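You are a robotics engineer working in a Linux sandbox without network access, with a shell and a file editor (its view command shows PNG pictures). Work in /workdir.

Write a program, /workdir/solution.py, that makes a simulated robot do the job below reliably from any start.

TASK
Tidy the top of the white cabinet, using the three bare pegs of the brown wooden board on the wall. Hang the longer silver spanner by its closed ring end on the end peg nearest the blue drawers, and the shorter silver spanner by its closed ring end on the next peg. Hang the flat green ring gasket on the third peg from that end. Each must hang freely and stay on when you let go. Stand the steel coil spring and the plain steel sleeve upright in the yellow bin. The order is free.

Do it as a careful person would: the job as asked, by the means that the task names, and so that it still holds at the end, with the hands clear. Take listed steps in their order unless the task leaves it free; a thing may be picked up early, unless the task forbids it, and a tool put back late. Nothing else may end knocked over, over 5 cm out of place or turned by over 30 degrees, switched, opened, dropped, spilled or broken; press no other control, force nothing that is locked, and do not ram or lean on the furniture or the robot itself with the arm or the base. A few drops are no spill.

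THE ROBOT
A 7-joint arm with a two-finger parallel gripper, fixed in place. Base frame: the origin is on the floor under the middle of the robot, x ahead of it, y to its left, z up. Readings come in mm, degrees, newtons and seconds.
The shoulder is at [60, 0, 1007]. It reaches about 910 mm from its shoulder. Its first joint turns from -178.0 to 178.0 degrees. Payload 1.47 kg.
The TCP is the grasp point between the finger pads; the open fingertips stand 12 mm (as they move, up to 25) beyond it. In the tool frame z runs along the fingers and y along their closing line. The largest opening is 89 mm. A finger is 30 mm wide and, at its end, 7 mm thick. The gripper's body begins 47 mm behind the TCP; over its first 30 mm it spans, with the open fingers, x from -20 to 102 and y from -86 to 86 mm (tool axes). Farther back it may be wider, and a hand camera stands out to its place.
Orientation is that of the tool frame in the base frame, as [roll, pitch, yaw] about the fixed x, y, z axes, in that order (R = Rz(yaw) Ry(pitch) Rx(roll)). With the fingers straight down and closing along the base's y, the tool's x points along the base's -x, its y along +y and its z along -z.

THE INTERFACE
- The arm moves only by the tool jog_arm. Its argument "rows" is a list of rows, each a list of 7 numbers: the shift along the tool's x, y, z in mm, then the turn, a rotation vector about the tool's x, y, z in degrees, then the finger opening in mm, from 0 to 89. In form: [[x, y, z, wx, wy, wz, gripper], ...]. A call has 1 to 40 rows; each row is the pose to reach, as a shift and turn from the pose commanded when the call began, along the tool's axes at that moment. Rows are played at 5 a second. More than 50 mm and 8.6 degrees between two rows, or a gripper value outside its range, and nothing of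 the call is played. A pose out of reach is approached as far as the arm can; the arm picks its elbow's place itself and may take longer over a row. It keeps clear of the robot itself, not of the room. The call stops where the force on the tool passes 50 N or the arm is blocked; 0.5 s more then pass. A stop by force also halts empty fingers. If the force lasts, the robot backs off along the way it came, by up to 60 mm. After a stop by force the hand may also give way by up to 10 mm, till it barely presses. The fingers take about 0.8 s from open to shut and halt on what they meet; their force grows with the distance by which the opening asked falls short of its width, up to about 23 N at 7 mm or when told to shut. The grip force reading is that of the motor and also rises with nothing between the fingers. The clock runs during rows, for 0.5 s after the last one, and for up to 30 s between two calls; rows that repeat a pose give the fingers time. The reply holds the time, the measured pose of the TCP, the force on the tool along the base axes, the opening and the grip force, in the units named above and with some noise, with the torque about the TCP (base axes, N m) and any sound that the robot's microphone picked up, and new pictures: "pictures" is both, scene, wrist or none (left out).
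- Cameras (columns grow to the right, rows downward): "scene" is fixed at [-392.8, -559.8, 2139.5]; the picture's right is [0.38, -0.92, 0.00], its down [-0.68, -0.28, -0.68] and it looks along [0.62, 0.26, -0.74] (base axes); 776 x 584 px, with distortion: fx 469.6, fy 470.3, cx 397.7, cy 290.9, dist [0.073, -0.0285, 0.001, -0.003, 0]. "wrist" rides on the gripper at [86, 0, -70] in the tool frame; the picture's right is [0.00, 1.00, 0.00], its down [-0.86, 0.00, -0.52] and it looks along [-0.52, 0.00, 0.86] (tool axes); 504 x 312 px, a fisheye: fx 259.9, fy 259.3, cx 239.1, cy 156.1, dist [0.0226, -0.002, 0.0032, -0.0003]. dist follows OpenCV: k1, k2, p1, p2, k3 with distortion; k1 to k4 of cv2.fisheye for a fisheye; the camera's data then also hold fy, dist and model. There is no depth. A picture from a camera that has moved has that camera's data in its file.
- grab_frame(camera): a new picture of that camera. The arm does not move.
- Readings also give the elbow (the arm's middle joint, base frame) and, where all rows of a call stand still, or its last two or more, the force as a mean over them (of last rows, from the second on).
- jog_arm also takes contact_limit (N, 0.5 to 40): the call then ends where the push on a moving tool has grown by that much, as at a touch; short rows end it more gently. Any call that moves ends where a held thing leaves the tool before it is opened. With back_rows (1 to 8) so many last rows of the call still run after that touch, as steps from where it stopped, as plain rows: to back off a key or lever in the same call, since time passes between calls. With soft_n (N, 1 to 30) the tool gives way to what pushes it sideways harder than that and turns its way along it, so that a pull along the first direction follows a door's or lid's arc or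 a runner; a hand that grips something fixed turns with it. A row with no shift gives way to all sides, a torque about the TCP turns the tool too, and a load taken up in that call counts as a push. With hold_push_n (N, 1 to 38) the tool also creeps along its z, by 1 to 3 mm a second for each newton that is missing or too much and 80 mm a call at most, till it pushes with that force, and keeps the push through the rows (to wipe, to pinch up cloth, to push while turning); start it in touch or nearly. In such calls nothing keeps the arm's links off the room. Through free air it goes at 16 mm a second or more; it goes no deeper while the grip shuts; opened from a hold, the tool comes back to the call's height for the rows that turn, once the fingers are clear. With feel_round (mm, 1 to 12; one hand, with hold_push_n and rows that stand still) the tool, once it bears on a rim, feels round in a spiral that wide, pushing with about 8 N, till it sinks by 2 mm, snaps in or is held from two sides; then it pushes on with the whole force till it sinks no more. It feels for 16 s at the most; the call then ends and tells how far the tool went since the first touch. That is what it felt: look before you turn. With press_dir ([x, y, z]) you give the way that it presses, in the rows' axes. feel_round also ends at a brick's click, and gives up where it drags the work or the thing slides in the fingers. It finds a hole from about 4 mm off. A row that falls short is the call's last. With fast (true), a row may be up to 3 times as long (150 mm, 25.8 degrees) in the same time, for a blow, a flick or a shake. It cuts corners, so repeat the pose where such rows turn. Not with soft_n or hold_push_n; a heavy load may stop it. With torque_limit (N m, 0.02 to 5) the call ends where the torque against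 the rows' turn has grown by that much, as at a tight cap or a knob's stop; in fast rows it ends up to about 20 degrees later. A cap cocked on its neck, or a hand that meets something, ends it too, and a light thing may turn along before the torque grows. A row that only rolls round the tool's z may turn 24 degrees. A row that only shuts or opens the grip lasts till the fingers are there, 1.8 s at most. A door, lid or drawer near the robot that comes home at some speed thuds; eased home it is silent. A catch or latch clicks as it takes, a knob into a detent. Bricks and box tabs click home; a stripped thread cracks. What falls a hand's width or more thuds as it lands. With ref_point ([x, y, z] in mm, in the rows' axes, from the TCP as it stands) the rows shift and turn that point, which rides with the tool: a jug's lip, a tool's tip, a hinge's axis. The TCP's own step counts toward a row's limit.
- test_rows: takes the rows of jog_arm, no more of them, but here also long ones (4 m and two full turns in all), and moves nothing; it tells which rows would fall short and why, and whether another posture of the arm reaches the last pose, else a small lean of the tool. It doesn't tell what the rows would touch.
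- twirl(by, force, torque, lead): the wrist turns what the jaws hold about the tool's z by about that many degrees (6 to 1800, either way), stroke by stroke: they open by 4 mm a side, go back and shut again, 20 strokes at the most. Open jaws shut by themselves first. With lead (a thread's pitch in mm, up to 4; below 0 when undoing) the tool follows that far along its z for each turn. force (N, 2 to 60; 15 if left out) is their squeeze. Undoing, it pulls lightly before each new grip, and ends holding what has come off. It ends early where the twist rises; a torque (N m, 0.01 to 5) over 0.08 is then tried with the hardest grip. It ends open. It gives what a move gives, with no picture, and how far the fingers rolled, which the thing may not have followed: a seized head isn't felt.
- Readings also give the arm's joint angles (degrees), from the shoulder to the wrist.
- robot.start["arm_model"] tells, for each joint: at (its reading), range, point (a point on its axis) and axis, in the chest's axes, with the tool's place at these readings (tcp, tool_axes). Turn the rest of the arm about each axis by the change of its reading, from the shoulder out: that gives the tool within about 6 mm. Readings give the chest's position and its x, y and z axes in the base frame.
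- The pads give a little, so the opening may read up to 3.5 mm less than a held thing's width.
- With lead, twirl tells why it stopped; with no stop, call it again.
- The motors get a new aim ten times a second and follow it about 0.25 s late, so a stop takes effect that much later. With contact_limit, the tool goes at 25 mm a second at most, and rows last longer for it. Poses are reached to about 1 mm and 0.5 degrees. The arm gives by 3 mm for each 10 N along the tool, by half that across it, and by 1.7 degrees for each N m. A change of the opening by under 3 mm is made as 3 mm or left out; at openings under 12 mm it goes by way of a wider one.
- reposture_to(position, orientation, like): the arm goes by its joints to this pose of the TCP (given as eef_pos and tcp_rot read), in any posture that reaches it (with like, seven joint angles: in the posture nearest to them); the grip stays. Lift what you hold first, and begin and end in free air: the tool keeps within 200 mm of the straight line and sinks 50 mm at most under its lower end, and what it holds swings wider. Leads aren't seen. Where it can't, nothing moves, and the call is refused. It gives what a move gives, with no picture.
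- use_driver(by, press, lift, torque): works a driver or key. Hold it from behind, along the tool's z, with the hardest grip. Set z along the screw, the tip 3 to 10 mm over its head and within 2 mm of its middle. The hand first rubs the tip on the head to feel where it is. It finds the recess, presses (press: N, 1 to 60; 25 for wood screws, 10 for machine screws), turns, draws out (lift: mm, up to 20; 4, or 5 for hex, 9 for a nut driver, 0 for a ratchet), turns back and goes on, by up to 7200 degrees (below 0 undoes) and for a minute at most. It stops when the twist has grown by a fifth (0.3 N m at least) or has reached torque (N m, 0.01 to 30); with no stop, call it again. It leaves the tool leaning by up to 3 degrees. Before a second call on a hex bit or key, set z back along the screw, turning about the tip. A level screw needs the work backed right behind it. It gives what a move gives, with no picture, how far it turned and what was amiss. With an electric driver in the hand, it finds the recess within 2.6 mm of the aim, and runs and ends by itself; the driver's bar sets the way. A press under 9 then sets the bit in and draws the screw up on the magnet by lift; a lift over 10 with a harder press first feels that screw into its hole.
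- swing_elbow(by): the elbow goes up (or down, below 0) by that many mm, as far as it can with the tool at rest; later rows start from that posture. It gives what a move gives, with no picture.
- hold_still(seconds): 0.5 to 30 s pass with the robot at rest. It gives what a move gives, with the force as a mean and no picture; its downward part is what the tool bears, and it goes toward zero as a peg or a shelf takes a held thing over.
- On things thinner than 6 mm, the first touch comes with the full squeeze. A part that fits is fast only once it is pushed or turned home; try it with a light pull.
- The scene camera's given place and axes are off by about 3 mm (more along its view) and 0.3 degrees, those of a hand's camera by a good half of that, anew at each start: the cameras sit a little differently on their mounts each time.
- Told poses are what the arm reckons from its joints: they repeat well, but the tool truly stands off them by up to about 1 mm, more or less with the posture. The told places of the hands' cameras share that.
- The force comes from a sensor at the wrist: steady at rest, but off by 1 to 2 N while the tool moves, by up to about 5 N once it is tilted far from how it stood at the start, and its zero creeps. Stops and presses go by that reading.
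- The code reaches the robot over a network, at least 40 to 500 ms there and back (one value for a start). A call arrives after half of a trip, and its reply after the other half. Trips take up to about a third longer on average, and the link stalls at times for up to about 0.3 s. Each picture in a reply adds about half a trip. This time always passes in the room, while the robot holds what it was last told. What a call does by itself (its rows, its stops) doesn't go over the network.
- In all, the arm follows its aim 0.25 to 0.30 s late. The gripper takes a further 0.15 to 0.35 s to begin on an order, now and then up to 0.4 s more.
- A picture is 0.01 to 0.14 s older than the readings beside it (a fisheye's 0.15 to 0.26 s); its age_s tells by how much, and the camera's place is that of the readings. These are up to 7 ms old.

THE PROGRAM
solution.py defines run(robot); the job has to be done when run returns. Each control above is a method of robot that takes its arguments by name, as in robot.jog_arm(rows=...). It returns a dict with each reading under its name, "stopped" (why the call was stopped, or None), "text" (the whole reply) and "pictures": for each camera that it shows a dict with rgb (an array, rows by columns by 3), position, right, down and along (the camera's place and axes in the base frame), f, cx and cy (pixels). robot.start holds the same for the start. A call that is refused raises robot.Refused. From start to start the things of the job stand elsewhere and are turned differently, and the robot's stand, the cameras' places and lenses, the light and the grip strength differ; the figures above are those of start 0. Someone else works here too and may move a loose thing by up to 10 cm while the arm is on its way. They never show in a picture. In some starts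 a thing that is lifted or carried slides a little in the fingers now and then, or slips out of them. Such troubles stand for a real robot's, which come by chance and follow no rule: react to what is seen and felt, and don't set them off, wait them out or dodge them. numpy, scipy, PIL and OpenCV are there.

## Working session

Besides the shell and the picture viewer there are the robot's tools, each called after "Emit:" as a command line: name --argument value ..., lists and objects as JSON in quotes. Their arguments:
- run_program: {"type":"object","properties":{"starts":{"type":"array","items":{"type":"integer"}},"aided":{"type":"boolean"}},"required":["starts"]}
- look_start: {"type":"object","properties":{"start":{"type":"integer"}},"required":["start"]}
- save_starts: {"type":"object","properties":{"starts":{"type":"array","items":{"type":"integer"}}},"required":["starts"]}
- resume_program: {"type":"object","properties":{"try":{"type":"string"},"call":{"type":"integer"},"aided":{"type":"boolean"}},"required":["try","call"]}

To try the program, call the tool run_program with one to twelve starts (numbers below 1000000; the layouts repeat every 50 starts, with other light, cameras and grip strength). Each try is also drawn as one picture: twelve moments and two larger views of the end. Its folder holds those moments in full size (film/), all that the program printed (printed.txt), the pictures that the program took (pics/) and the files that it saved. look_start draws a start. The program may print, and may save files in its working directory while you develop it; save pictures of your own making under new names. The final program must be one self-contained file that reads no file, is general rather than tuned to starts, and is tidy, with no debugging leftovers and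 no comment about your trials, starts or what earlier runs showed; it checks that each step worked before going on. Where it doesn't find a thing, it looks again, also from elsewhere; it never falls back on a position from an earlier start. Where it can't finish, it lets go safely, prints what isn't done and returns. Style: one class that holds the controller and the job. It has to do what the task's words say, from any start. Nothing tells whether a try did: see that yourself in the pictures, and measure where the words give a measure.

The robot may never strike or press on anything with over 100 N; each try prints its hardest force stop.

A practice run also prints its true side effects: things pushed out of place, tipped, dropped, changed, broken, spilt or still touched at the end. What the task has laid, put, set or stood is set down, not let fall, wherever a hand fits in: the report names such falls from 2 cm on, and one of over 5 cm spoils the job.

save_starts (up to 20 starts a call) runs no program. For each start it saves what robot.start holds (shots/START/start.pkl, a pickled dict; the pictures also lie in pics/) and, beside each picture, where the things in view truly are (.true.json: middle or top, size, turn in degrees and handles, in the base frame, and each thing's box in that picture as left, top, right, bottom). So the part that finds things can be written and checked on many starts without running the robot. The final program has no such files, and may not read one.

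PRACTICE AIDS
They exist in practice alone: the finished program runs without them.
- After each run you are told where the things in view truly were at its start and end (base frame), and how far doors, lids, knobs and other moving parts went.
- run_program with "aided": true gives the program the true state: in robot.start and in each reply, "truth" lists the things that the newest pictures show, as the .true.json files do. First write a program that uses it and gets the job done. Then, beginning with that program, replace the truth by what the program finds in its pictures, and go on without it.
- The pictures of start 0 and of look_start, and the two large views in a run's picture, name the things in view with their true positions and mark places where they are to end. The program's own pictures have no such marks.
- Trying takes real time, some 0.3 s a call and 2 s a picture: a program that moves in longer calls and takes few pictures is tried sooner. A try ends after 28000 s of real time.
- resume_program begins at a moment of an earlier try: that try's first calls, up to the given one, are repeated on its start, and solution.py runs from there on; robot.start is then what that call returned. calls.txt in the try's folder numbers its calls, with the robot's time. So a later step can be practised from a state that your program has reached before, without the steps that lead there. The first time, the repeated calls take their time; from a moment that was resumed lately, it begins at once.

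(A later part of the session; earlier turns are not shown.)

```bash
cd /workdir && cat src/b_vision.py src/f_job.py
```

```text
# An outline is a list of parts (look, samples). A sample is a point on an edge, the edge's way, and two
# normals: the edge shows where the first faces the camera and the second does not. A null normal sets no terms.
# A look weighs the logarithms of red, green and blue. Under "plain" any edge counts; under the others,
# the colour has to be on the edge's left.
LOOKS = {"plain": ((1 / 3, 1 / 3, 1 / 3), (0.5, 0, -0.5)), "warm": ((1, 0, -1),), "cold": ((-1, 0, 1),),
         "green": ((-1, 1, 0),), "light": ((1 / 3, 1 / 3, 1 / 3),)}

# A "ribbed" part stands for coils, which may be turned in any way: any edge within the play counts, but for less.
RIB_PLAY, RIB_WORTH = 2.0, 0.75


def line(start, end, count, front=0.0, back=0.0):
    samples = np.zeros((count, 4, 3))
    samples[:, 0] = np.linspace(start, end, 2 * count + 1)[1::2]
    samples[:, 1], samples[:, 2], samples[:, 3] = unit(np.subtract(end, start)), front, back
    return samples


def arc(middle, radius, count, start=0, end=360):
    outward = heading(np.linspace(start, end, 2 * count + 1)[1::2])
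    way = np.cross(UP, outward) * np.sign(end - start)
    return np.stack([middle + radius * outward, way, 0 * way, 0 * way], 1)


def tube_end(middle, normal, outer, inner):
    """A tube's end: its two rims where it faces the camera, and the near side of the outer one where it doesn't."""
    face, side = np.vstack([arc(middle, outer, 24), arc(middle, inner, 18)]), arc(middle, outer, 24)
    face[:, 2], side[:, 2], side[:, 3] = normal, unit(side[:, 0] - middle), normal
    return face, side


def solid(side, across, spacing):
    """The rim of a convex solid: one side's corners, clockwise as seen from outside it, and the way across."""
    side, samples = np.array(side, float), []
    ways = unit(np.roll(side, -1, 0) - side)
    normals, inward = unit(np.cross(ways, across)), unit(across)
    for corner, following, normal, before in zip(side, np.roll(side, -1, 0), normals, np.roll(normals, 1, 0)):
        for start, end, one, other in ((corner, following, normal, -inward), (corner + across, corner, normal, before),
                                       (following + across, corner + across, normal, inward)):
            count = int(np.linalg.norm(end - start) / spacing) + 1
            samples += [line(start, end, count, one, other), line(end, start, count, other, one)]
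    return np.vstack(samples)


def box(corners, spacing):
    (left, front, low), (right, back, high) = corners
    return solid([(left, front, low), (left, front, high), (right, front, high), (right, front, low)],
                 Y * (back - front), spacing)


def outline_of(thing, lying=False):
    """The edges by which a thing is known, in its own frame."""
    if thing.kind == "bin":
        length, width, height = BIN.length - 1, BIN.width - 2, BIN.height - 3
        side = ((-length, 0), (-length - BIN.lip, height), (length, height), (length, 0))
        rim = solid([(x, -width, z) for x, z in side], 2 * width * Y, 25)
        front = np.array([(length, -width, BIN.front), (length, width, BIN.front)])
        return [("warm", rim[(rim[:, 0, 0] < length) | (rim[:, 0, 2] < height)]), ("plain", line(*front, 12))]
    top = UP * (thing.height - 1)
    if thing.kind == "gasket":
        return [("green", np.vstack([arc(top, thing.outer, 36), arc(top, thing.inner, 20, 360, 0)]))]
    if thing.kind == "spanner":
        jaw, edges = top - X * thing.span, [arc(top, thing.outer, 18, -140, 140), arc(top, thing.inner, 18)]
        for side in (-1, 1):
            beside, mouth = Y * side * thing.width / 2 + UP * thing.height / 2, jaw + Y * side * (thing.inner - 0.3)
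            edges += [line(beside - X * thing.outer, beside - X * (thing.span - thing.jaw), 14),
                      arc(jaw, thing.jaw, 8, side * 35, side * 150), line(mouth - X * 0.85 * thing.jaw, mouth, 3),
                      line(mouth + X, jaw + X * 0.56 * thing.inner, 2)]
        return [("plain", np.vstack(edges))]
    upper, lower = tube_end(top, UP, thing.outer, thing.inner), tube_end(UP * 1.5, -UP, thing.foot, thing.inner)
    edges = [line(Y * side * thing.outer + UP * 8, Y * side * thing.outer + top, 10) for side in (-1, 1)]
    parts = [("plain", np.vstack(edges + [upper[0], lower[1]] + [upper[1], lower[0]] * lying))]
    if lying and thing.coils:
        ribs = np.vstack([arc(UP * z, thing.outer - 1, 8, 110, 250) for z in thing.coils])
        ribs[:, 2] = unit(ribs[:, 0] * (1, 1, 0))
        parts.append(("ribbed", ribs))
    return parts


def posed(thing, axes):
    """What its outline needs of a thing's axes: of a tube, only the one that it is round about."""
    return axes[..., 2] if thing.kind == "tube" else axes


def pixels(view, points):
    """The columns and rows at which points, given in a camera's own axes, show in its picture."""
    x, y, z = np.moveaxis(points, -1, 0)
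    k = [float(value) for value in view.dist]
    if view.model == "fisheye":
        off = np.hypot(x, y) + 1e-3
        angle = np.arctan2(off, z)
        square = np.minimum(angle * angle, 2)
        scale = angle * (1 + square * (k[0] + square * (k[1] + square * (k[2] + square * k[3])))) / off
        x, y = x * scale, y * scale
    else:
        x, y = x / np.maximum(z, 1), y / np.maximum(z, 1)
        square = np.minimum(x * x + y * y, 2)
        scale = 1 + square * (k[0] + square * (k[1] + square * k[4])) + 2 * (k[2] * y + k[3] * x)
        x, y = x * scale + k[3] * square, y * scale + k[2] * square
    return view.cx - 0.5 + view.f * x, view.cy - 0.5 + view.fy * y


def edge_table(view, look, spread):
    """For 16 ways, how clear an edge running that way is within the spread of each pixel, from 0 to 255."""
    if (look, spread) in view.tables:
        return view.tables[look, spread]
    if spread:
        disc = cv2.getStructuringElement(cv2.MORPH_ELLIPSE, (2 * spread + 1,) * 2)
        table = [cv2.dilate(layer, disc) for layer in edge_table(view, look, 0)]
    else:
        layers = [view.logs @ np.float32(weights) for weights in LOOKS[look]]
        slopes = np.array([[cv2.Scharr(layer, -1, *way, scale=1 / 32) for way in ((1, 0), (0, 1))] for layer in layers])
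        steep = np.sqrt((slopes ** 2).sum((0, 1))) + 1e-6
        clear = 255 * steep / (cv2.dilate(steep, np.ones((5, 5))) + 0.025)
        table = []
        for x, y, _ in heading(np.arange(16) * 22.5).tolist():
            across = (slopes[:, 0] * y - slopes[:, 1] * x) / steep
            table.append(clear * ((across if look == "plain" else np.maximum(across, 0)) ** 2).sum(0) ** 2)
    view.tables[look, spread] = np.array(table, np.uint8)
    return view.tables[look, spread]


def turns_about(axis, degrees):
    return Rotation.from_rotvec(np.radians(degrees)[:, None] * axis).as_matrix()


def sixteenth(angle):
    return np.round(angle * (8 / np.pi)).astype(int) % 16


def placed(balls, at, axes):
    return np.column_stack([at + balls[:, :3] @ axes.T, balls[:, 3]])


def peg_outline():
    """A peg's edges about its tip, as seen from the front."""
    axes = aim(-LIP_WAY, X)
    edges = [arc(0 * UP, PEG_RADIUS, 14) @ axes.T]
    for side in (-1, 1):
        beside = X * side * PEG_RADIUS
        bend = beside + LIP_WAY * PEG_LIP
        edges += [line(beside, bend, 3), line(bend, bend + Y * PEG_SHANK, 6)]
    return np.vstack(edges)


def top_outline(count):
    (left, front, _), (right, back, _) = CABINET
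    corners = np.array([(left, front, TOP), (right, front, TOP), (right, back, TOP), (left, back, TOP)])
    return np.vstack([line(start, end, count) for start, end in zip(corners, np.roll(corners, -1, 0))])


def furniture_outline():
    """The room's large edges, by which it is found from afar."""
    return [("warm", box(BOARD, 40)), ("cold", box(np.add(DRAWERS, (14 * X, 0 * X)), 70)), ("light", top_outline(12))]


def room_outline():
    """The edges by which the room is measured from nearby."""
    pegs = [peg_outline() + np.outer((1, 0, 0, 0), tip) for tip in PEG_TIPS]
    return [("warm", box(BOARD, 15)), ("light", top_outline(25)), ("plain", np.vstack(pegs))]


@cache
def bin_balls():
    """Balls that fill the bin's walls, in its own frame."""
    corners = np.array([(1, 1, 0), (-1, 1, 0), (-1, -1, 0), (1, -1, 0)]) * (BIN.length - 2, BIN.width - 2, 0)
    heights = (BIN.height, BIN.height, BIN.height, BIN.front)
    return np.vstack([capsule(start + UP * z, end + UP * z, 5) for start, end, height
                      in zip(corners, np.roll(corners, -1, 0), heights) for z in np.linspace(4, height - 3, 9)])

    # ---------------------------------------------------------------- taking and setting down

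    def renewed_path(self, way, at, axes):
        """The path of a way once its place has been seen anew, checked from where the arm stands."""
        for option in self.options(way.thing, way.hold, [(at, axes, 0)], 11 if way.thing.tilt else 6):
            path = self.way_out(option)[0]
            if (path and self.hand_gap(in_steps([self.pose, path[0]], 10, 8), option.parts[0],
                                       option.prisms).min() >= LEAST_GAP
                    and self.best_posture([self.pose] + path, self.obstacles([way.thing.name]), self.joints[None])):
                return path
        return [(point + at - way.at, frame) for point, frame in way.path]

    def go_in(self, path, heights, watch):
        """Follows a path down to each of some heights above its end, and calls watch there. The way back is noted."""
        steps = in_steps([self.pose] + path, 10, 8)
        self.way_back = [self.pose] + steps
        for height in heights:
            count = next(n for n, (at, _) in enumerate(steps, 1) if at[2] < path[-1][0][2] + height + 5)
            if self.jog(steps[:count], feel=8):
                self.stale = True
                raise Setback("the hand touched something on its way in")
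            steps = steps[count - 1:]
            watch()

    def back_out(self):
        """Takes the noted way back into the open, from the part of it where the hand is."""
        if self.way_back:
            nearest = np.argmin([np.linalg.norm(at - self.pose[0]) for at, _ in self.way_back])
            self.jog(self.way_back[:max(nearest, 1)][::-1])
            self.way_back = []

    def take(self, plan):
        """Picks a thing up by the planned hold and lifts it into the open."""
        thing, hold = plan.thing, plan.hold
        way = self.best_way(self.ways_to_take(thing, hold))
        shifted, turned = (way.at - thing.at) @ axes_of(thing), axes_of(thing).T @ way.axes

        def placing():
            return thing.at + axes_of(thing) @ shifted, axes_of(thing) @ turned

        thing.misses += 1
        self.travel(way.joints)
        self.grip(hold.opening)
        self.see_around(thing)
        self.go_in(self.renewed_path(way, *placing()), (50, 10), lambda: self.see_around(thing))
        source, axes = placing()
        at, frame = source + axes @ hold.offset, axes @ hold.frame
        if thing.kind == "tube":
            if self.jog([(at, frame)], feel=6):
                raise Setback(f"the fingers touched something beside the {thing.name}")
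        else:
            self.jog([(at + UP * 8, frame)])
            if not self.jog([(at - UP * 5, frame)], step=2.5, feel=4) or self.pose[0][2] > at[2] + 3.5:
                raise Setback(f"the fingertips did not meet the top beside the {thing.name}")
        width = self.grip(0, press=6 * (thing.kind != "tube"))
        if abs(width - hold.width) > 5:
            self.grip(hold.opening)
            raise Setback(f"the fingers shut to {width:.0f} mm at the {thing.name}")
        self.load = Record(thing=thing, hold=hold, first_hold=hold, later=plan.later, width=width,
                           sources=[(source, axes, 0)], tries=0)
        thing.at, thing.misses = None, 0
        self.back_out()
        if thing.kind == "tube" and not thing.tilt:
            self.see_slide(self.look(at_load=True))
        elif thing.kind != "tube" and not plan.later:
            self.see_load(self.look(at_load=True))

    def open_hand(self):
        """Opens the empty hand. A gasket that has slipped round both fingers stops them, and is then their load."""
        width = self.grip(89)
        if width < 2 * self.gasket.inner and self.gasket.at is None:
            hold = self.hold_of(self.gasket, UP * fingertip(width), leaning(0, 0), width)
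            hold.opening, self.stale = 0, False
            self.load = Record(thing=self.gasket, hold=hold, first_hold=hold, later=self.holds(self.gasket)[0],
                               width=width, sources=[], tries=0)

    def set_down(self, way, height, watch):
        """Lowers the load, from the height on gently, till the surface bears it; lets go and draws back."""
        thing, (at, frame) = way.thing, way.path[-1]
        self.travel(way.joints)
        watch()
        self.go_in(way.path, (height,), watch)
        if not self.jog([(at + UP * 10, frame), (at - UP * 30, frame)], step=2.5, feel=3):
            raise Setback(f"the {thing.name} met nothing where it was to stand")
        self.load = None
        thing.at, thing.left_at, thing.yaw = way.at, way.at, bearing(way.axes[:, 1]) - 90
        thing.tilt = thing.lying if way.axes[2, 2] < 0.5 else 0.0
        self.grip(way.hold.opening)
        self.back_out()

    def park(self):
        """Sets the load down in the open, or else where it was taken from."""
        thing, hold = self.load.thing, self.load.hold
        way = (self.way_to_park(thing, hold, self.load.later or self.load.first_hold, self.pose[0])
               or self.best_way(self.options(thing, hold, self.load.sources, 6)))
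        if not way:
            raise Setback(f"no free spot was found for the {thing.name}")
        self.set_down(way, 45, lambda: None)
        self.see_again(thing, 25)

    def stand_in_bin(self):
        def watch():
            view = self.look(at_load=True)
            self.see_slide(view)
            self.see_again(self.bin, 12, self.past_load(view))

        thing, hold = self.load.thing, self.load.hold
        way = self.bin.at is not None and self.best_way(self.options(thing, hold, self.bin_placings(thing), 2))
        if not way:
            raise Setback(f"no clear way leads into the bin with the {thing.name}")
        self.set_down(way, 20, watch)
        thing.done = True
        self.confirm([thing])

    # ---------------------------------------------------------------- hanging

    def aim_at_peg(self, with_tip):
        """The path that threads the load from here, by how its ring and the peg's tip are seen to lie."""
        thing, view = self.load.thing, self.look(at_load=True)
        if not self.see_load(view):
            raise Setback(f"the ring of the {thing.name} is not seen in the hand")
        if with_tip:
            self.see_tip(view, thing.peg)
        way = self.way_to_thread(thing, self.load.hold, self.joints[None])
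        if not way:
            raise Setback(f"the arm can't thread the {thing.name} from where it stands")
        return way.path[1:]

    def hang(self):
        """Threads the load's ring onto its peg, lowers it till the peg bears it, lets go and draws back."""
        thing = self.load.thing
        way = self.way_to_thread(thing, self.load.hold)
        if not way:
            raise Setback(f"the arm can't bring the {thing.name} to its peg")
        self.travel(way.joints)
        self.settle(self.aim_at_peg(False)[0])
        path = self.aim_at_peg(True)
        self.way_back = path[:1] + in_steps(path, 4, 8)
        self.settle(path[1])
        if self.jog(path[2:], step=4, feel=5):
            raise Setback(f"the {thing.name} caught on its peg")
        if not self.shift(-UP * (thing.inner + 7), step=2, feel=2):
            raise Setback(f"the peg did not bear the {thing.name}")
        hold, self.load, self.way_back = self.load.hold, None, []
        thing.at, thing.done = self.tips[thing.peg] + (0, 45, -11 - thing.inner), True
        self.grip(hold.opening)
        self.shift(-Y * 110, step=20)
        self.confirm([thing])

    # ---------------------------------------------------------------- the job

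    def put_away(self):
        self.load.tries += 1
        if self.load.later or self.load.tries > 3:
            self.park()
        elif self.load.thing.kind == "tube":
            self.stand_in_bin()
        else:
            self.hang()

    def take_next(self):
        left = [thing for thing in self.things if not thing.done]
        plan = self.next_plan([thing for thing in left if thing.at is not None and thing.misses < MOST_MISSES
                               and (thing.kind != "tube" or self.bin.at is not None)])
        self.vain_surveys = 0 if plan else self.vain_surveys + 1
        if not plan:
            raise Setback(f"the {left[0].name} " + ("is not found" if left[0].at is None else "can't be taken"))
        self.take(plan)

    def tidy(self):
        """Works till all is seen to be done, and tells whether it was. After a setback the top is surveyed anew."""
        setbacks = 0
        for _ in range(4 * MOST_SETBACKS):
            try:
                self.back_out()
                if self.stale and not self.load:
                    self.open_hand()
                if self.stale:
                    self.survey()
                if self.load:
                    self.put_away()
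                elif not all(thing.done for thing in self.things):
                    self.take_next()
                else:
                    self.confirm(self.things)
                    return True
            except (Setback, self.robot.Refused) as setback:
                print(f"Setback: {setback}.")
                self.stale = self.stale or not self.load
                setbacks += 1
                if setbacks == MOST_SETBACKS or self.vain_surveys == MOST_VAIN_SURVEYS:
                    break
        return False

    def let_go(self):
        """Brings the hand into the open and sets down what it holds."""
        for _ in range(3):
            try:
                self.back_out()
                if self.load:
                    self.park()
            except (Setback, self.robot.Refused) as setback:
                print(f"Setback: {setback}.")

    def run(self):
        try:
            self.find_room()
            finished = self.tidy()
        except (Setback, self.robot.Refused) as setback:
            print(f"Setback: {setback}.")
            finished = False
        self.let_go()
        for thing in self.things:
            if not thing.done:
                place = "standing in the bin" if thing.kind == "tube" else "hanging on its peg"
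                print(f"Not done: the {thing.name} is not {place}.")
        print("All is done." if finished else "The job could not be seen through.")


def run(robot):
    Tidier(robot).run()
```

```bash
cd /workdir && cat src/e_plan.py
```

```text
    # ---------------------------------------------------------------- choosing holds and places

    @staticmethod
    def thing_balls(thing):
        """Balls that fill a thing, in its own frame."""
        if thing.kind == "tube":
            ring = heading(np.arange(0, 360, 30))
            levels = [(thing.foot, 4)] + [(thing.outer, z) for z in np.linspace(14, thing.height - 4, 5)]
            return np.vstack([np.column_stack([(radius - 4) * ring + UP * z, np.full(12, 4.5)])
                              for radius, z in levels])
        ring = np.column_stack([(thing.outer - 3) * heading(np.arange(0, 360, 15)) + UP * 3, np.full(24, 4)])
        if thing.kind == "gasket":
            return ring
        return np.vstack([ring, ring - (thing.span, 0, 0, 0), capsule((0, 0, 3), (-thing.span, 0, 3), 8)])

    def hold_of(self, thing, offset, frame, width, cost=0.0, final=True):
        """A hold is the tool's pose in a thing's frame. A final one also serves to put the thing away."""
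        balls = placed(self.thing_balls(thing), -offset @ frame, frame.T)
        return Record(offset=offset, frame=frame, width=width, opening=round(width + 16), balls=balls, cost=cost,
                      final=final, lying=False, skew=(np.zeros(3), np.eye(3)))

    def lying_hold(self, thing, tilt, roll):
        """A hold on a lying tube. Unless the hand can stand the tube up by it, it can only lay it elsewhere."""
        frame, lying = leaning(0, tilt) @ turn(UP, roll), tilt > (45 if roll else 75)
        if abs(roll) == 90:
            spot, depth, width = thing.height / 2, fingertip(thing.height) - 4, thing.height
        elif tilt > 135:
            spot, depth, width = 12, 14, 2 * thing.foot
        else:
            spot, depth, width = 26 if roll and tilt > 100 else thing.height - 20, 14, thing.width
        hold = self.hold_of(thing, UP * spot - frame[:, 2] * depth, frame, width,
                            abs(tilt - 65) / 10 + PARKING_COST * lying, not lying and not roll)
        hold.lying = lying
        return hold

    def tight_hold(self, thing):
        """A random hold for a lying tube that has little room: shallow, narrow and askew. Shutting turns the tube."""
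        draw = self.random.uniform
        roll, skew = self.random.choice((0, 180, 90, -90), p=(0.35, 0.35, 0.15, 0.15)), draw(-30, 30) * draw(0.3, 1)
        if abs(roll) == 90:
            tilt, spot, width, axis, spread = 90, thing.height / 2, thing.height, heading(draw(0, 180)), 0.35
        else:
            spot = draw(12 + 3 * (thing.foot - thing.outer), thing.height - 12)
            tilt, width, axis, spread = draw(40, 140), thing.width, X, 0.8
        frame, turned = leaning(0, tilt) @ turn(UP, roll), turn(axis, skew)
        hold = self.hold_of(thing, UP * spot - frame[:, 2] * (fingertip(width) - 4), frame, width,
                            2 * PARKING_COST + abs(skew) / 5, False)
        hold.opening, hold.lying = min(round(width + spread * abs(skew) + 10), 89), True
        hold.skew = spot * (UP - turned @ UP), turned
        return hold

    def holds(self, thing):
        """The ways to hold a thing."""
        found = []

        def add(spot, azimuth, tilt, on_pad, cost, final):
            frame = leaning(azimuth, tilt)
            found.append(self.hold_of(thing, spot - frame @ on_pad, frame, thing.width, cost, final))

        if thing.kind == "tube":
            for tilt, (below_top, on_pad, cost) in product((12, 22, 29, 35, 40, 45, 50, 56, 65), UPRIGHT_HOLDS):
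                add(UP * (thing.height - below_top), 0, tilt, on_pad, cost + tilt / 8, True)
            found += [self.lying_hold(thing, *angles) for angles in LYING_HOLDS if thing.tilt]
            return found + [self.tight_hold(thing) for _ in range(TIGHT_HOLDS) if lies(thing.tilt)]
        tip = UP * fingertip(thing.width + 16)
        corner = tip - 15 * X
        if thing.kind == "gasket":
            for side, tilt in product((-1, 1), (0, 12, 24)):
                add(Y * side * (thing.inner + thing.outer - 3) / 2, 0, tilt, corner if tilt else tip,
                    0.3 * tilt, tilt == 0)
            return found
        add(-X * thing.hold, 0, 0, tip, 0, True)
        for off, azimuth, tilt in product((0, -20, 20), (0, 180), (0, 10, 20, 30, 40)):
            add(-X * (thing.balance + off), azimuth, tilt, corner if tilt else tip, 0.3 * tilt + abs(off) / 5, False)
        return found

    def placings(self, thing, at, yaws, merit=0.0):
        """A thing's frames at a spot, with their merits. A round thing can be taken as turned in any way."""
        radial = bearing(at - self.base_at - self.base_axes @ self.pivots[0])
        if thing.kind == "tube":
            return [(at, turn(UP, radial + off), merit - abs(off) / 30) for off in yaws]
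        return [(at, turn(UP, yaw), merit) for yaw in yaws]

    def resting(self, thing):
        """The placings of a thing where it is. A lying tube may be taken as rolled, and the spring from either end."""
        if not lies(thing.tilt):
            yaws = {"tube": (0, -10, 10, -20, 20, -30, 30, -40, 40, -55, 55), "gasket": range(0, 360, 30),
                    "spanner": [thing.yaw]}
            return [(at, axes @ turn(X, thing.tilt), merit)
                    for at, axes, merit in self.placings(thing, thing.at, yaws[thing.kind])]
        axes = axes_of(thing)
        ends = [(thing.at, axes, 0), (thing.at + axes[:, 2] * thing.height, axes * (1, -1, -1), -2 * PARKING_COST)]
        return [(at, frame @ turn(UP, roll), merit - abs(roll) / 15)
                for at, frame, merit in ends[:1 + (thing is self.spring)] for roll in range(-70, 71, 10)]

    def bin_placings(self, thing):
        """Places in the bin, with the less merit the more they take from what is still to go in."""
        axes, other = turn(UP, self.bin.yaw), self.spring if thing is self.sleeve else self.sleeve
        spots = np.array([self.bin.at + axes @ (along, across, BIN.wall)
                          for along, across in product((-58, -30, 0, 30, 58), (-28, 0, 28))])
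        placings = [self.placings(thing, at, (0, -15, 15, -30, 30, -45, 45)) for at in spots]
        if other.done:
            return sum(placings, [])
        hopes = np.zeros(len(spots))
        for hold in filter(lambda hold: hold.final, self.holds(other)):
            for option in self.options(other, hold, sum(placings, []), 2):
                spot = np.argmin(np.linalg.norm(spots - option.at, axis=1))
                hopes[spot] = max(hopes[spot], option.hope)
        found = []
        for at, turned in zip(spots, placings):
            left = hopes - 0.6 * np.maximum(85 - np.linalg.norm(spots - at, axis=1), 0)
            found += [(at, frame, merit + left.max() - hopes.max()) for at, frame, merit in turned]
        return found

    def options(self, thing, hold, placings, slack):
        """The tool's poses for a hold at these placings, best first, with the merit that each may hope for."""
        prisms, hand = self.obstacles([thing.name, "top"]), hand_balls(hold.opening)
        parts, found = (hand, hold.balls - (0, 0, 0, slack)), []
        for at, axes, merit in placings:
            pose = at + axes @ hold.offset, axes @ hold.frame
            stretch = np.linalg.norm(self.wrist(pose)) - REACH
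            if stretch < 0 and (thing.kind != "tube" or pose[0][2] + (hand @ (*pose[1][2], -1.5)).min()
                                > self.floor(at) + LEAST_GAP):
                found.append(Record(thing=thing, hold=hold, at=at, axes=axes, pose=pose, parts=parts, prisms=prisms,
                                    merit=merit - hold.cost, hope=GOOD_GAP - 3 - 0.25 * max(stretch + 25, 0),
                                    gap=GOOD_GAP))
        for balls in parts:
            for option, gap in zip(found, self.hand_gap([o.pose for o in found], balls, prisms) if found else ()):
                option.gap = min(gap, option.gap)
            found = [option for option in found if option.gap >= LEAST_GAP]
        for option in found:
            option.hope += option.merit + 2 * option.gap
        return sorted(found, key=lambda option: -option.hope)

    def way_out(self, option):
        """The roomiest path up and back from an option's pose into the open, told from its far end, and its gap.

        Past a tube, the fingers move in the plane of their pads.
        """
        (at, frame), rise, back = option.pose, UP, -X
        if option.thing.kind == "tube":
            level = unit(np.cross(frame[:, 1], UP))
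            rise, back = np.cross(level, frame[:, 1]), -level * np.copysign(1, level @ (frame[:, 2] + 0.2 * X))
        shifts = np.array([[rise * up / rise[2] + back * away for away in range(0, 241, 12)]
                           for up in range(10, 101, 10)])
        poses = [(at + shift, frame) for shift in shifts.reshape(-1, 3)]
        gap = np.min([self.hand_gap(poses, balls, option.prisms) for balls in option.parts], 0).reshape(len(shifts), -1)
        toll = np.where(gap < LEAST_GAP, np.inf, np.maximum(2 * GOOD_GAP - gap, 0) ** 3 / 100 + 1)
        toll += (shifts @ back) * (100 - shifts[..., 2]) / 20000
        cost, before = {(0, 0): toll[0, 0]}, {}
        for cell in list(np.ndindex(toll.shape))[1:]:
            near = [(cell[0] - up, cell[1] - away) for up, away in ((1, 1), (1, 0), (0, 1))]
            before[cell] = min(near, key=lambda other: cost.get(other, np.inf))
            cost[cell] = cost.get(before[cell], np.inf) + toll[cell]
        cells = [min((cell for cell in cost if cell[0] == len(toll) - 1), key=lambda cell: cost[cell] + 5 * toll[cell])]
        if np.isinf(cost[cells[0]]):
            return None, 0
        while cells[-1] in before:
            cells.append(before[cells[-1]])
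        points = np.array([at + shifts[cell] for cell in cells] + [at])
        corners = [True, *(np.abs(np.diff(points, 2, axis=0)).sum(1) > 1), True]
        return [(point, frame) for point in points[corners]], min(option.gap, *(gap[cell] for cell in cells))

    def best_way(self, options, tries=5):
        """The best of the options, with its path and the posture to start it from; None if none has both."""
        best = None
        for count, option in enumerate(options[:4 * tries]):
            if best and (option.hope - 1 < best.merit or count >= tries):
                break
            path, gap = self.way_out(option)
            if not path or best and option.hope - 1 - 2 * (option.gap - gap) < best.merit:
                continue
            posture = self.best_posture(path, self.obstacles([option.thing.name]))
            if posture and (not best or option.merit + 2 * gap + posture.merit > best.merit):
                best = Record(**{**vars(option), "path": path, "joints": posture.joints,
                                 "merit": option.merit + 2 * gap + posture.merit})
        return best

    def ways_to_take(self, thing, hold):
        shift, turned = hold.skew
        placings = [(at + axes @ shift, axes @ turned, merit) for at, axes, merit in self.resting(thing)]
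        return self.options(thing, hold, placings, 11 if thing.tilt else 6)

    def way_to_thread(self, thing, hold, starts=None):
        """The way that takes a held ring over its peg's lip, round the bend and along the shank.

        The tighter the ring is, the more it leans to the lip; the wide gasket goes straight over it.
        The way begins with the fingers raised, so that a load which slides goes deeper into them.
        """
        ring, axes = (UP * thing.height / 2 - hold.offset) @ hold.frame, hold.frame.T @ leaning(0, 0)
        tip, prisms = self.tips[thing.peg], self.obstacles([("peg", thing.peg), thing.name])
        bend = tip + LIP_WAY * PEG_LIP
        course = np.array([tip - LIP_WAY * 24 - Y * 10, tip - LIP_WAY * 24, tip - LIP_WAY * 9,
                           bend + UP * 0.5, bend + Y * 12, bend + Y * 30])
        if thing.kind == "gasket":
            course = bend + GASKET_COURSE
        best = None
        for rank, pitch in enumerate(thing.pitches):
            angles = (min(pitch, -10), *[pitch] * 4, np.clip(pitch, -7, 3))
            frames = [facing_board(angle) @ axes.T for angle in angles]
            path = [(at - frame @ ring, frame) for at, frame in zip(course, frames)]
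            posture = self.best_posture(path if starts is None else [self.pose] + path, prisms, starts)
            if posture and (not best or 2 * GOOD_GAP + posture.merit - 1.5 * rank > best.merit):
                best = Record(path=path, joints=posture.joints, merit=2 * GOOD_GAP + posture.merit - 1.5 * rank)
            if best and best.merit > 3 * GOOD_GAP - 6:
                break
        return best

    def way_to_park(self, thing, hold, final_hold, source):
        """The way to set a thing down in the open, where it can be taken anew by the final hold.

        A tube that can't be stood up by this hold is laid so that it can be by the next.
        """
        placings, final_hold = [], self.lying_hold(thing, 65, 0) if hold.lying else final_hold
        for x, y in product(range(-140, 141, 40), range(-1120, -639, 40)):
            at = np.array([x, y, TOP])
            if thing.kind == "spanner":
                turned = self.placings(thing, at, [yaw for yaw in thing.yaw + np.arange(-90, 91, 30)
                                                   if inside_top(at - thing.span * heading(yaw)) > 10])
            elif hold.lying:
                turned = [(at + UP * thing.foot, axes @ turn(Y, thing.lying), merit)
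                          for _, axes, merit in self.placings(thing, at, range(-150, 181, 30))]
            else:
                turned = self.placings(thing, at, (0, -30, 30, -60, 60, -90, 90))
            placings += [(at, axes, merit - np.linalg.norm(at - source) / 60) for at, axes, merit in turned]
        again = {id(option.axes): option for option in self.options(thing, final_hold, placings, -15)
                 if option.gap == GOOD_GAP}
        options = [option for option in self.options(thing, hold, placings, -15) if id(option.axes) in again]
        ways = []
        for option in options[:40]:
            both = self.best_way([option]), self.best_way([again[id(option.axes)]])
            if all(both):
                ways.append((min(both[0].merit + hold.cost, both[1].merit + final_hold.cost), both[0]))
                if ways[-1][0] > EASY or len(ways) > 10:
                    break
        return max(ways, key=lambda entry: entry[0])[1] if ways else None

    def plan(self, thing):
        """How to take a thing: by a final hold if that is roomy enough, or else to park it first. None if it can't.

        The more often the hand has missed it, the more the choice of the hold varies.
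        """
        holds = self.holds(thing)
        for hold in holds:
            hold.cost += self.random.uniform(0, 4 * thing.misses)
        placings = self.bin_placings(thing) if thing.kind == "tube" else None
        options = {}
        for number, hold in enumerate(holds):
            options["take", number] = self.ways_to_take(thing, hold)
            options["finish", number] = placings and hold.final and self.options(thing, hold, placings, 2)

        def hope(step, number):
            if step == "finish" and not placings:
                return 3 * GOOD_GAP if holds[number].final else -np.inf
            return options[step, number][0].hope if options[step, number] else -np.inf

        @cache
        def merit(step, number):
            if step == "finish" and not placings:
                way = self.way_to_thread(thing, holds[number])
            else:
                way = self.best_way(options[step, number])
            return way.merit if way else -np.inf

        def best(*steps):
            most, chosen = -np.inf, None
            for hoped, number in sorted(((min(hope(step, n) for step in steps), n) for n in range(len(holds))),
                                        reverse=True):
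                if hoped - 2 > most and all(merit(step, number) > most for step in steps):
                    most, chosen = min(merit(step, number) for step in steps), holds[number]
            return most, chosen

        direct, hold = best("take", "finish")
        if direct < EASY:
            (taking, first), (finishing, final) = best("take"), best("finish")
            staged = min(taking, finishing) - PARKING_COST
            if staged > direct and self.way_to_park(thing, first, final, thing.at):
                return Record(thing=thing, hold=first, later=final, merit=staged)
        return Record(thing=thing, hold=hold, later=None, merit=direct) if hold else None

    def next_plan(self, things):
        """The plan for the first thing that is easy to do, or else the best one."""
        plans = []
        for thing in things:
            plans.append(self.plan(thing))
            if plans[-1] and plans[-1].merit > EASY - 6 * (thing.kind != "tube"):
                return plans[-1]
        return max(filter(None, plans), key=lambda plan: plan.merit, default=None)
```

```bash
cd /workdir && cat src/c_motion.py
```

```text
class Tidier:
    """The arm's controller and the job."""

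    def __init__(self, robot):
        self.robot = robot
        self.reading = robot.start
        self.opening = 89.0
        self.load = None
        self.way_back = []
        self.random = np.random.default_rng(0)
        self.base_at, self.base_axes = np.zeros(3), np.eye(3)
        self.mount = np.zeros(6)
        self.tips = PEG_TIPS.copy()
        self.board_views, self.clutter = [], []
        self.surveys, self.vain_surveys, self.stale = 0, 0, True
        self.bin = Record(name="yellow bin", kind="bin", clear=0.40)
        self.long = Record(name="longer spanner", kind="spanner", clear=0.48, peg=0, span=242.0, outer=21.6,
                           inner=13.3, jaw=26.5, width=23.0, height=7.0, hold=74.0, balance=138.0,
                           pitches=(20, 14, 8, 3))
        self.short = Record(name="shorter spanner", kind="spanner", clear=0.48, peg=1, span=164.0, outer=14.6,
                            inner=9.0, jaw=18.0, width=15.5, height=6.0, hold=68.0, balance=93.0,
                            pitches=(24, 20, 16))
        self.gasket = Record(name="ring gasket", kind="gasket", clear=0.45, peg=2, outer=55.0, inner=30.0,
                             width=28.0, height=3.0, pitches=(-24, -16, -8, 0, 8))
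        self.sleeve = Record(name="sleeve", kind="tube", clear=0.41, outer=21.5, inner=17.0, foot=26.0,
                             width=44.0, height=70.0, lying=93.7, coils=())
        self.spring = Record(name="coil spring", kind="tube", clear=0.34, outer=21.5, inner=16.5, foot=21.5,
                             width=44.0, height=50.0, lying=90.0, coils=(5, 15, 25, 35, 45))
        self.things = [self.long, self.short, self.gasket, self.sleeve, self.spring]
        for thing in self.things + [self.bin]:
            thing.at, thing.yaw, thing.tilt = None, 0.0, 0.0
            thing.done, thing.misses, thing.left_at = False, 0, None
        self.learn_arm(robot.start["arm_model"], robot.start["chest position"])

    # ---------------------------------------------------------------- the arm's model

    def learn_arm(self, model, chest):
        """Takes over the joints' axes, and puts the links' balls where they are at the model's readings."""
        self.model_angles, self.limits = np.array(model["at"]), np.array(model["range"])
        self.pivots, self.axes = np.array(model["point"]) + chest, unit(model["axis"])
        self.crosses = np.cross(np.eye(3), self.axes[:, None])[:, None]
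        self.model_tool = np.array(model["tcp"]) + chest, np.array(model["tool_axes"]).T
        self.limits[3, 0], self.limits[5] = 26, (-70, 150)
        turns, shifts = self.links(np.zeros((1, 7)))
        self.link_balls = []
        for link, start, end, radius in LINKS:
            balls = capsule(start, end, radius)
            balls[:, :3] = (balls[:, :3] + self.pivots[1] - shifts[link][0]) @ turns[link][0]
            self.link_balls.append((link, balls))

    def links(self, joints):
        """For each link, the turns and shifts that take it from the model into the room, per posture."""
        angles = np.radians(joints - self.model_angles).T[..., None, None]
        steps = np.eye(3) + np.sin(angles) * self.crosses + (1 - np.cos(angles)) * (self.crosses @ self.crosses)
        turns, shifts = np.empty((8, len(joints), 3, 3)), np.empty((8, len(joints), 3))
        turns[0], shifts[0] = self.base_axes, self.base_at
        for link, (step, pivot) in enumerate(zip(steps, self.pivots)):
            turns[link + 1] = turns[link] @ step
            shifts[link + 1] = shifts[link] + (turns[link] - turns[link + 1]) @ pivot
        return turns, shifts

    def tool(self, turns, shifts):
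        return turns[7] @ self.model_tool[0] + shifts[7], turns[7] @ self.model_tool[1]

    def solve(self, joints, pose, rounds):
        """Brings each posture to the pose by the least joint motion, as the arm does; tells which got there."""
        for _ in range(rounds):
            turns, shifts = self.links(joints)
            at, frame = self.tool(turns, shifts)
            left = pose[1] @ frame.transpose(0, 2, 1)
            sines = (left - left.transpose(0, 2, 1))[:, (2, 0, 1), (1, 2, 0)] / 2
            sine = np.linalg.norm(sines, axis=1, keepdims=True) + 1e-9
            twist = sines / sine * np.arctan2(sine, (np.trace(left, 0, 1, 2)[:, None] - 1) / 2)
            error = np.hstack([pose[0] - at, 200 * twist])
            reached = np.linalg.norm(error, axis=1) < 1.0
            if reached.all():
                break
            axes = np.einsum("knij,kj->nki", turns[:7], self.axes)
            pivots = np.einsum("knij,kj->nki", turns[:7], self.pivots) + shifts[:7].transpose(1, 0, 2)
            effect = np.concatenate([np.cross(axes, at[:, None] - pivots), 200 * axes], 2)
            weights = np.linalg.solve(effect.transpose(0, 2, 1) @ effect + 50 * np.eye(6), error[..., None])
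            step = np.degrees(effect @ weights)[..., 0]
            step /= np.maximum(1, np.abs(step).max(1, keepdims=True) / 20)
            joints = np.clip(joints + step, self.limits[:, 0] + 9, self.limits[:, 1] - 9)
        return joints, reached

    def wrist(self, pose):
        """Where the wrist is for a pose of the tool: from the shoulder, in the base's axes."""
        return self.base_axes.T @ (pose[0] - 247 * pose[1][:, 2] - self.base_at) - self.pivots[1]

    def postures(self, pose):
        """Different postures that reach the pose with the elbow up."""
        wrist = self.wrist(pose)
        if np.linalg.norm(wrist) > REACH:
            return np.zeros((0, 7))
        seeds = [(bearing(wrist) + swing, lean, -swing, 85, 0, 60, roll)
                 for swing, lean, roll in product((0, -45, 45), (-25, 30), (-125, 0, 125))]
        joints, reached = self.solve(np.array(seeds), pose, 25)
        joints = joints[reached]
        return joints[np.unique(np.round(joints / 20), axis=0, return_index=True)[1]]

    def strain(self, joints):
        """How awkward each posture is: near a joint's end, twisted, or straight in the shoulder or the wrist."""
        room = np.minimum(joints - self.limits[:, 0], self.limits[:, 1] - joints)
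        return (0.3 * np.maximum(25 - room, 0).sum(-1) + 0.15 * np.maximum(25 - joints[..., 5], 0)
                + 0.1 * np.maximum(8 - np.abs(joints[..., 1]), 0) + 0.03 * np.abs(joints[..., 2])
                + 0.01 * np.abs(joints[..., 4]))

    # ---------------------------------------------------------------- keeping clear

    def obstacles(self, without=()):
        """The room and the things in it as prisms, without those named. An unsurveyed top counts as covered."""
        found = [block(corners, 5) for corners in (BOARD, DRAWERS, HANDLES, CABINET_FRONT)]
        found += [block(corners, 2) for corners in WALLS] + self.clutter
        found.append(block((CABINET[0], (*CABINET[1][:2], TOP - 40 if "top" in without else TOP + 75 * self.stale))))
        mast = self.base_at + self.base_axes @ (-100, 180, 1100)
        head = self.base_at + self.base_axes @ (-65, 150, 1545)
        found += [prism(mast, (0, 0, 400), rounding=55), prism(head, (0, 0, 85), rounding=115)]
        for peg in range(6):
            if ("peg", peg) not in without:
                found.append(prism((-peg * PEG_PITCH, -43, PEG_HEIGHT - 15), (5 + 25 * (peg > 2), 45, 35)))
        if self.bin.at is not None:
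            found += self.bin_walls()
        for thing in self.things:
            if thing.name in without or thing.at is None:
                continue
            axis = axes_of(thing)[:, 2]
            middle = thing.at + axis * thing.height / 2
            if lies(thing.tilt):
                found.append(prism(middle, (thing.height / 2, thing.foot, thing.foot), thing.yaw))
            elif thing.kind == "tube":
                found.append(prism(middle, (0, 0, thing.height / 2), 0, thing.outer + 1))
                found.append(prism(thing.at + axis * 3, (0, 0, 3), 0, thing.foot))
            elif thing.done:
                drop = getattr(thing, "span", 0) / 2
                found.append(prism(thing.at - UP * drop, (thing.outer + 8, 25, drop + thing.outer + 8)))
            else:
                found.append(prism(thing.at + UP * 3, (0, 0, 4), 0, thing.outer))
                if thing.kind == "spanner":
                    jaw = thing.at - thing.span * heading(thing.yaw) + UP * 3
                    found.append(prism(jaw, (0, 0, 4), 0, thing.jaw))
                    found.append(prism((thing.at + jaw) / 2, (thing.span / 2, thing.width / 2, 5), thing.yaw))
        return found

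    def bin_walls(self):
        axes, half = turn(UP, self.bin.yaw), BIN.wall / 2
        walls = [((0, side * (BIN.width - half)), (BIN.length, half), BIN.height) for side in (-1, 1)]
        walls.append(((BIN.length - half, 0), (half, BIN.width), BIN.front))
        walls.append(((half - BIN.length - BIN.lip / 2, 0), (half + BIN.lip / 2, BIN.width), BIN.height))
        return [prism(self.bin.at + axes @ (*at, height / 2), (*size, height / 2), self.bin.yaw)
                for at, size, height in walls]

    @staticmethod
    def hand_gap(poses, balls, prisms):
        """The least gap that balls which ride on the tool keep, for each pose."""
        at, frames = np.array([pose[0] for pose in poses]), np.array([pose[1] for pose in poses])
        return (gaps(at[:, None] + balls[:, :3] @ frames.transpose(0, 2, 1), prisms) - balls[:, 3]).min(1)

    def arm_gap(self, joints, prisms, balls=None):
        """The least gap of the arm, and of balls that ride on the tool, for each posture."""
        turns, shifts = self.links(joints)
        points = [shifts[link][:, None] + row[:, :3] @ turns[link].transpose(0, 2, 1)
                  for link, row in self.link_balls]
        radii = np.concatenate([row[:, 3] for _, row in self.link_balls])
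        gap = (gaps(np.concatenate(points, 1), prisms) - radii).min(1)
        if balls is None:
            return gap
        at, frames = self.tool(turns, shifts)
        column = prism(self.base_at + self.base_axes @ self.pivots[0] - UP * 400, (0, 0, 560), rounding=140)
        carried = gaps(at[:, None] + balls[:, :3] @ frames.transpose(0, 2, 1), prisms + [column])
        return np.minimum(gap, (carried - balls[:, 3]).min(1))

    def best_posture(self, path, prisms, starts=None):
        """The merit and the posture from which the arm best follows the path; None if it can't.

        Without postures to start from, the path is worked back from its end, where it is tightest.
        """
        steps = in_steps(path if starts is not None else path[::-1], 25, 8)
        course = [starts if starts is not None else self.postures(path[-1])]
        for pose in steps:
            if not len(course[-1]):
                return None
            joints, reached = self.solve(course[-1], pose, 6)
            reached &= np.abs(joints - course[-1]).max(1) < 25
            course = [passed[reached] for passed in course + [joints]]
        if not len(course[-1]):
            return None
        course = np.array(course if starts is not None else course[::-1])
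        gap = self.arm_gap(course.reshape(-1, 7), prisms).reshape(course.shape[:2]).min(0)
        merit = (np.minimum(gap, GOOD_GAP) - self.strain(course).max(0)
                 - 0.006 * np.abs(course[0] - self.joints).sum(1))
        best = np.argmax(np.where(gap >= LEAST_GAP, merit, -np.inf))
        return Record(merit=merit[best], joints=course[0, best]) if gap[best] >= LEAST_GAP else None

    def detours(self, start, goal, raised, count=600):
        """Random postures between two, the shortest detours first. Half keep the tool near the straight line.

        If the fingers are to stay raised, they are so in all, and the other half are over the top.
        """
        (first, last), ends = self.tool(*self.links(np.array([start, goal])))
        part = np.clip(self.random.uniform(-0.2, 1.2, (count, 1)), 0, 1)
        spread = self.random.uniform(3, 45, (count, 1))
        vias = start + (goal - start) * part + spread * self.random.normal(size=(count, 7))
        at, frames = self.tool(*self.links(vias))
        at[::2] = (first + (last - first) * part + 60 * self.random.normal(size=(count, 3)))[::2]
        if raised:
            at[1::2] = self.random.uniform(*TURNING_ROOM, (count // 2, 3))
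            rise = np.arcsin(ends[:, 2, 2].max()) - np.arcsin(frames[:, 2, 2:])
            rise += self.random.uniform(-0.08, 0.35, (count, 1))
            frames = Rotation.from_rotvec(unit(np.cross(frames[..., 2], UP)) * rise).as_matrix() @ frames
        vias = np.clip(self.solve(vias, (at, frames), 8)[0], self.limits[:, 0] + 15, self.limits[:, 1] - 15)
        return vias[np.argsort(sum(np.linalg.norm(vias - joints, axis=1) + 0.3 * np.linalg.norm(at - end, axis=1)
                                   for joints, end in ((start, first), (goal, last))))]

    def route(self, start, goal, prisms, balls, raised, depth=2):
        """Postures between which straight joint motions keep clear, ending with the goal; None if none is found.

        With raised, the fingers point much lower than at the higher end only where the tool is well over the top.
        """
        ends = self.arm_gap(np.array([start, goal]), prisms, balls)
        at, frames = self.tool(*self.links(np.array([start, goal])))
        margin, rise = np.clip(inside_top(at).max() - 10, 30, 90), frames[:, 2, 2].max() - 0.12

        def secure(course):
            at, frames = self.tool(*self.links(course))
            return (frames[:, 2, 2] >= rise) | (inside_top(at) > margin) | (not raised)

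        def clear(a, b):
            course = np.linspace(a, b, int(np.abs(b - a).sum() / 4) + 2)
            needed = np.full(len(course), 25.0)
            for end, gap in zip((start, goal), ends):
                needed = np.minimum(needed, gap - 2 + 0.4 * np.abs(course - end).sum(1))
            return secure(course).all() and all((self.arm_gap(course[part], prisms, balls) >= needed[part]).all()
                                                for part in (slice(0, None, 5), slice(None)))

        if clear(start, goal):
            return [goal]
        vias, reachable = self.detours(start, goal, raised), []
        for via in vias[(self.arm_gap(vias, prisms, balls) > 30) & secure(vias)][:300]:
            if clear(start, via):
                if clear(via, goal):
                    return [via, goal]
                reachable.append(via)
        for via in reachable[:3] if depth else ():
            rest = self.route(via, goal, prisms, balls, raised, depth - 1)
            if rest:
                return [via] + rest
        return None

    # ---------------------------------------------------------------- moving

    @property
    def joints(self):
        return np.array(self.reading["joint angles"])

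    @property
    def pose(self):
        frame = Rotation.from_euler("xyz", self.reading["tcp_rot"], degrees=True).as_matrix()
        return self.base_at + self.base_axes @ self.reading["eef_pos"], self.base_axes @ frame

    def carried_balls(self):
        balls = hand_balls(round(self.reading["gripper_width"]))
        return np.vstack([balls, self.load.hold.balls]) if self.load else balls

    def call(self, control, **arguments):
        """Runs a control of the robot and tells why it stopped, if it did. A lost load is a setback."""
        self.reading = getattr(self.robot, control)(**arguments)
        stopped = self.reading["stopped"]
        if self.load and (abs(self.reading["gripper_width"] - self.load.width) > 6
                          or "left the tool" in (stopped or "")):
            thing, self.load = self.load.thing, None
            thing.left_at = self.pose[0]
            raise Setback(f"the {thing.name} left the fingers")
        return stopped

    def jog(self, poses, step=35.0, feel=None):
        """Moves the tool in straight lines. With feel (N) it ends at a touch, and tells whether there was one."""
        steps = in_steps([self.pose] + list(poses), step, 7)
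        limit = {"contact_limit": feel} if feel else {}
        for first in range(0, len(steps), 40):
            at, frame = self.pose
            rows = [[*frame.T @ (to - at), *Rotation.from_matrix(frame.T @ turned).as_rotvec(degrees=True),
                     self.opening] for to, turned in steps[first:first + 40]]
            stopped = self.call("jog_arm", rows=np.array(rows).tolist(), **limit)
            if stopped and feel:
                return True
            if stopped or np.linalg.norm(self.pose[0] - steps[first:first + 40][-1][0]) > 8:
                raise Setback(f"the arm fell short of its aim ({stopped or 'no stop was told'})")
        return False

    def shift(self, offset, **how):
        at, frame = self.pose
        return self.jog([(at + offset, frame)], **how)

    def settle(self, pose):
        """Goes to a pose nearby and takes up what the arm's play leaves of the way."""
        self.jog([pose], step=15)
        if np.linalg.norm(self.pose[0] - pose[0]) > 1.0:
            self.jog([pose])

    def grip(self, opening, press=None):
        """Opens or shuts the fingers and tells their opening then. With press (N) they bear on the top meanwhile."""
        before, self.opening = [0, 0, 0, 0, 0, 0, self.opening], float(opening)
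        rows = [[0, 0, 0, 0, 0, 0, self.opening]] * 4
        if press:
            self.call("jog_arm", rows=[before] * 4 + rows, hold_push_n=press, press_dir=(-self.pose[1][2]).tolist())
        else:
            self.call("jog_arm", rows=rows)
        return self.reading["gripper_width"]

    def get_to(self, goal):
        """Takes the arm to a posture by a route that keeps clear, and tells whether it got there.

        If it can, it passes higher over the top than anything that stands there. Between the top and the pegs,
        fingers on which something may hang are kept raised, so that it can't slide off them to the floor.
        """
        at, frames = self.tool(*self.links(np.array([self.joints, goal])))
        raised = (self.load or self.stale) and frames[:, 2, 2].max() > 0 and inside_top(at).max() > 0
        cover = block((CABINET[0], (*CABINET[1][:2], TOP + 55)))
        for lifted, high in product((True, False) if raised else (False,), (True, True, False, False, False)):
            if self.off_posture(goal) < 1.5:
                return True
            prisms, balls = self.obstacles(), self.carried_balls()
            if high and self.arm_gap(np.array([self.joints, goal]), [cover], balls).min() > 15:
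                prisms.append(cover)
            route = self.route(self.joints, goal, prisms, balls, lifted)
            if route and all(self.sweep(posture) for posture in route):
                return True
        return False

    def travel(self, goal):
        if not self.get_to(goal):
            raise Setback("no clear way was found for the arm")

    def sweep(self, goal, depth=7):
        """A straight joint motion; tells whether the arm made it.

        It goes in parts in which the tool keeps near a line and no joint sinks much more than the tool does.
        """
        def in_halves():
            return depth > 0 and self.sweep((start + goal) / 2, depth - 1) and self.sweep(goal, depth - 1)

        start = self.joints
        turns, shifts = self.links(np.linspace(start, goal, 21))
        at, frames = self.tool(turns, shifts)
        heights = np.einsum("knj,kj->nk", turns[:7, :, 2], self.pivots) + shifts[:7, :, 2].T
        floor = min(at[0, 2], at[-1, 2])
        if (np.linalg.norm(np.cross(at - at[0], unit(at[-1] - at[0] + 1e-6)), axis=1).max() > 120
                or at[:, 2].min() < floor - 30 or (heights[0] - heights).max() > 65 + at[0, 2] - floor
                or np.abs(goal - start).max() > 150):
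            return in_halves()
        angles = Rotation.from_matrix(self.base_axes.T @ frames[-1]).as_euler("xyz", degrees=True)
        try:
            stopped = self.call("reposture_to", position=(self.base_axes.T @ (at[-1] - self.base_at)).tolist(),
                                orientation=angles.tolist(), like=goal.tolist())
        except self.robot.Refused:
            return np.abs(goal - start).max() > 25 and in_halves()
        if stopped:
            raise Setback(f"the arm was stopped on its way ({stopped})")
        return self.off_posture(goal) < 10

    def off_posture(self, goal):
        """How far the joints are from a posture. Under an upright upper arm, the first and third act as one."""
        off = self.joints - goal
        return np.abs([off[0] + off[2], off[0] * np.sin(np.radians(goal[1])), off[1], *off[3:]]).max()

    def face(self, target, distance, leanings):
        """Points the hand's camera at a target, by the best of some (azimuth, tilt); tells whether any would do."""
        prisms, best = self.obstacles(), None
        for rank, (azimuth, tilt) in enumerate(leanings):
            frame = leaning(azimuth, tilt)
            pose = target - frame @ (CAMERA_AT + CAMERA_WAY * distance), frame
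            posture = self.best_posture([pose], prisms)
            if posture and self.arm_gap(posture.joints[None], prisms, self.carried_balls())[0] > 25:
                if not best or posture.merit - rank > best[0]:
                    best = posture.merit - rank, posture.joints
                if best[0] > GOOD_GAP - 5 - rank:
                    break
        return bool(best) and self.get_to(best[1])
```

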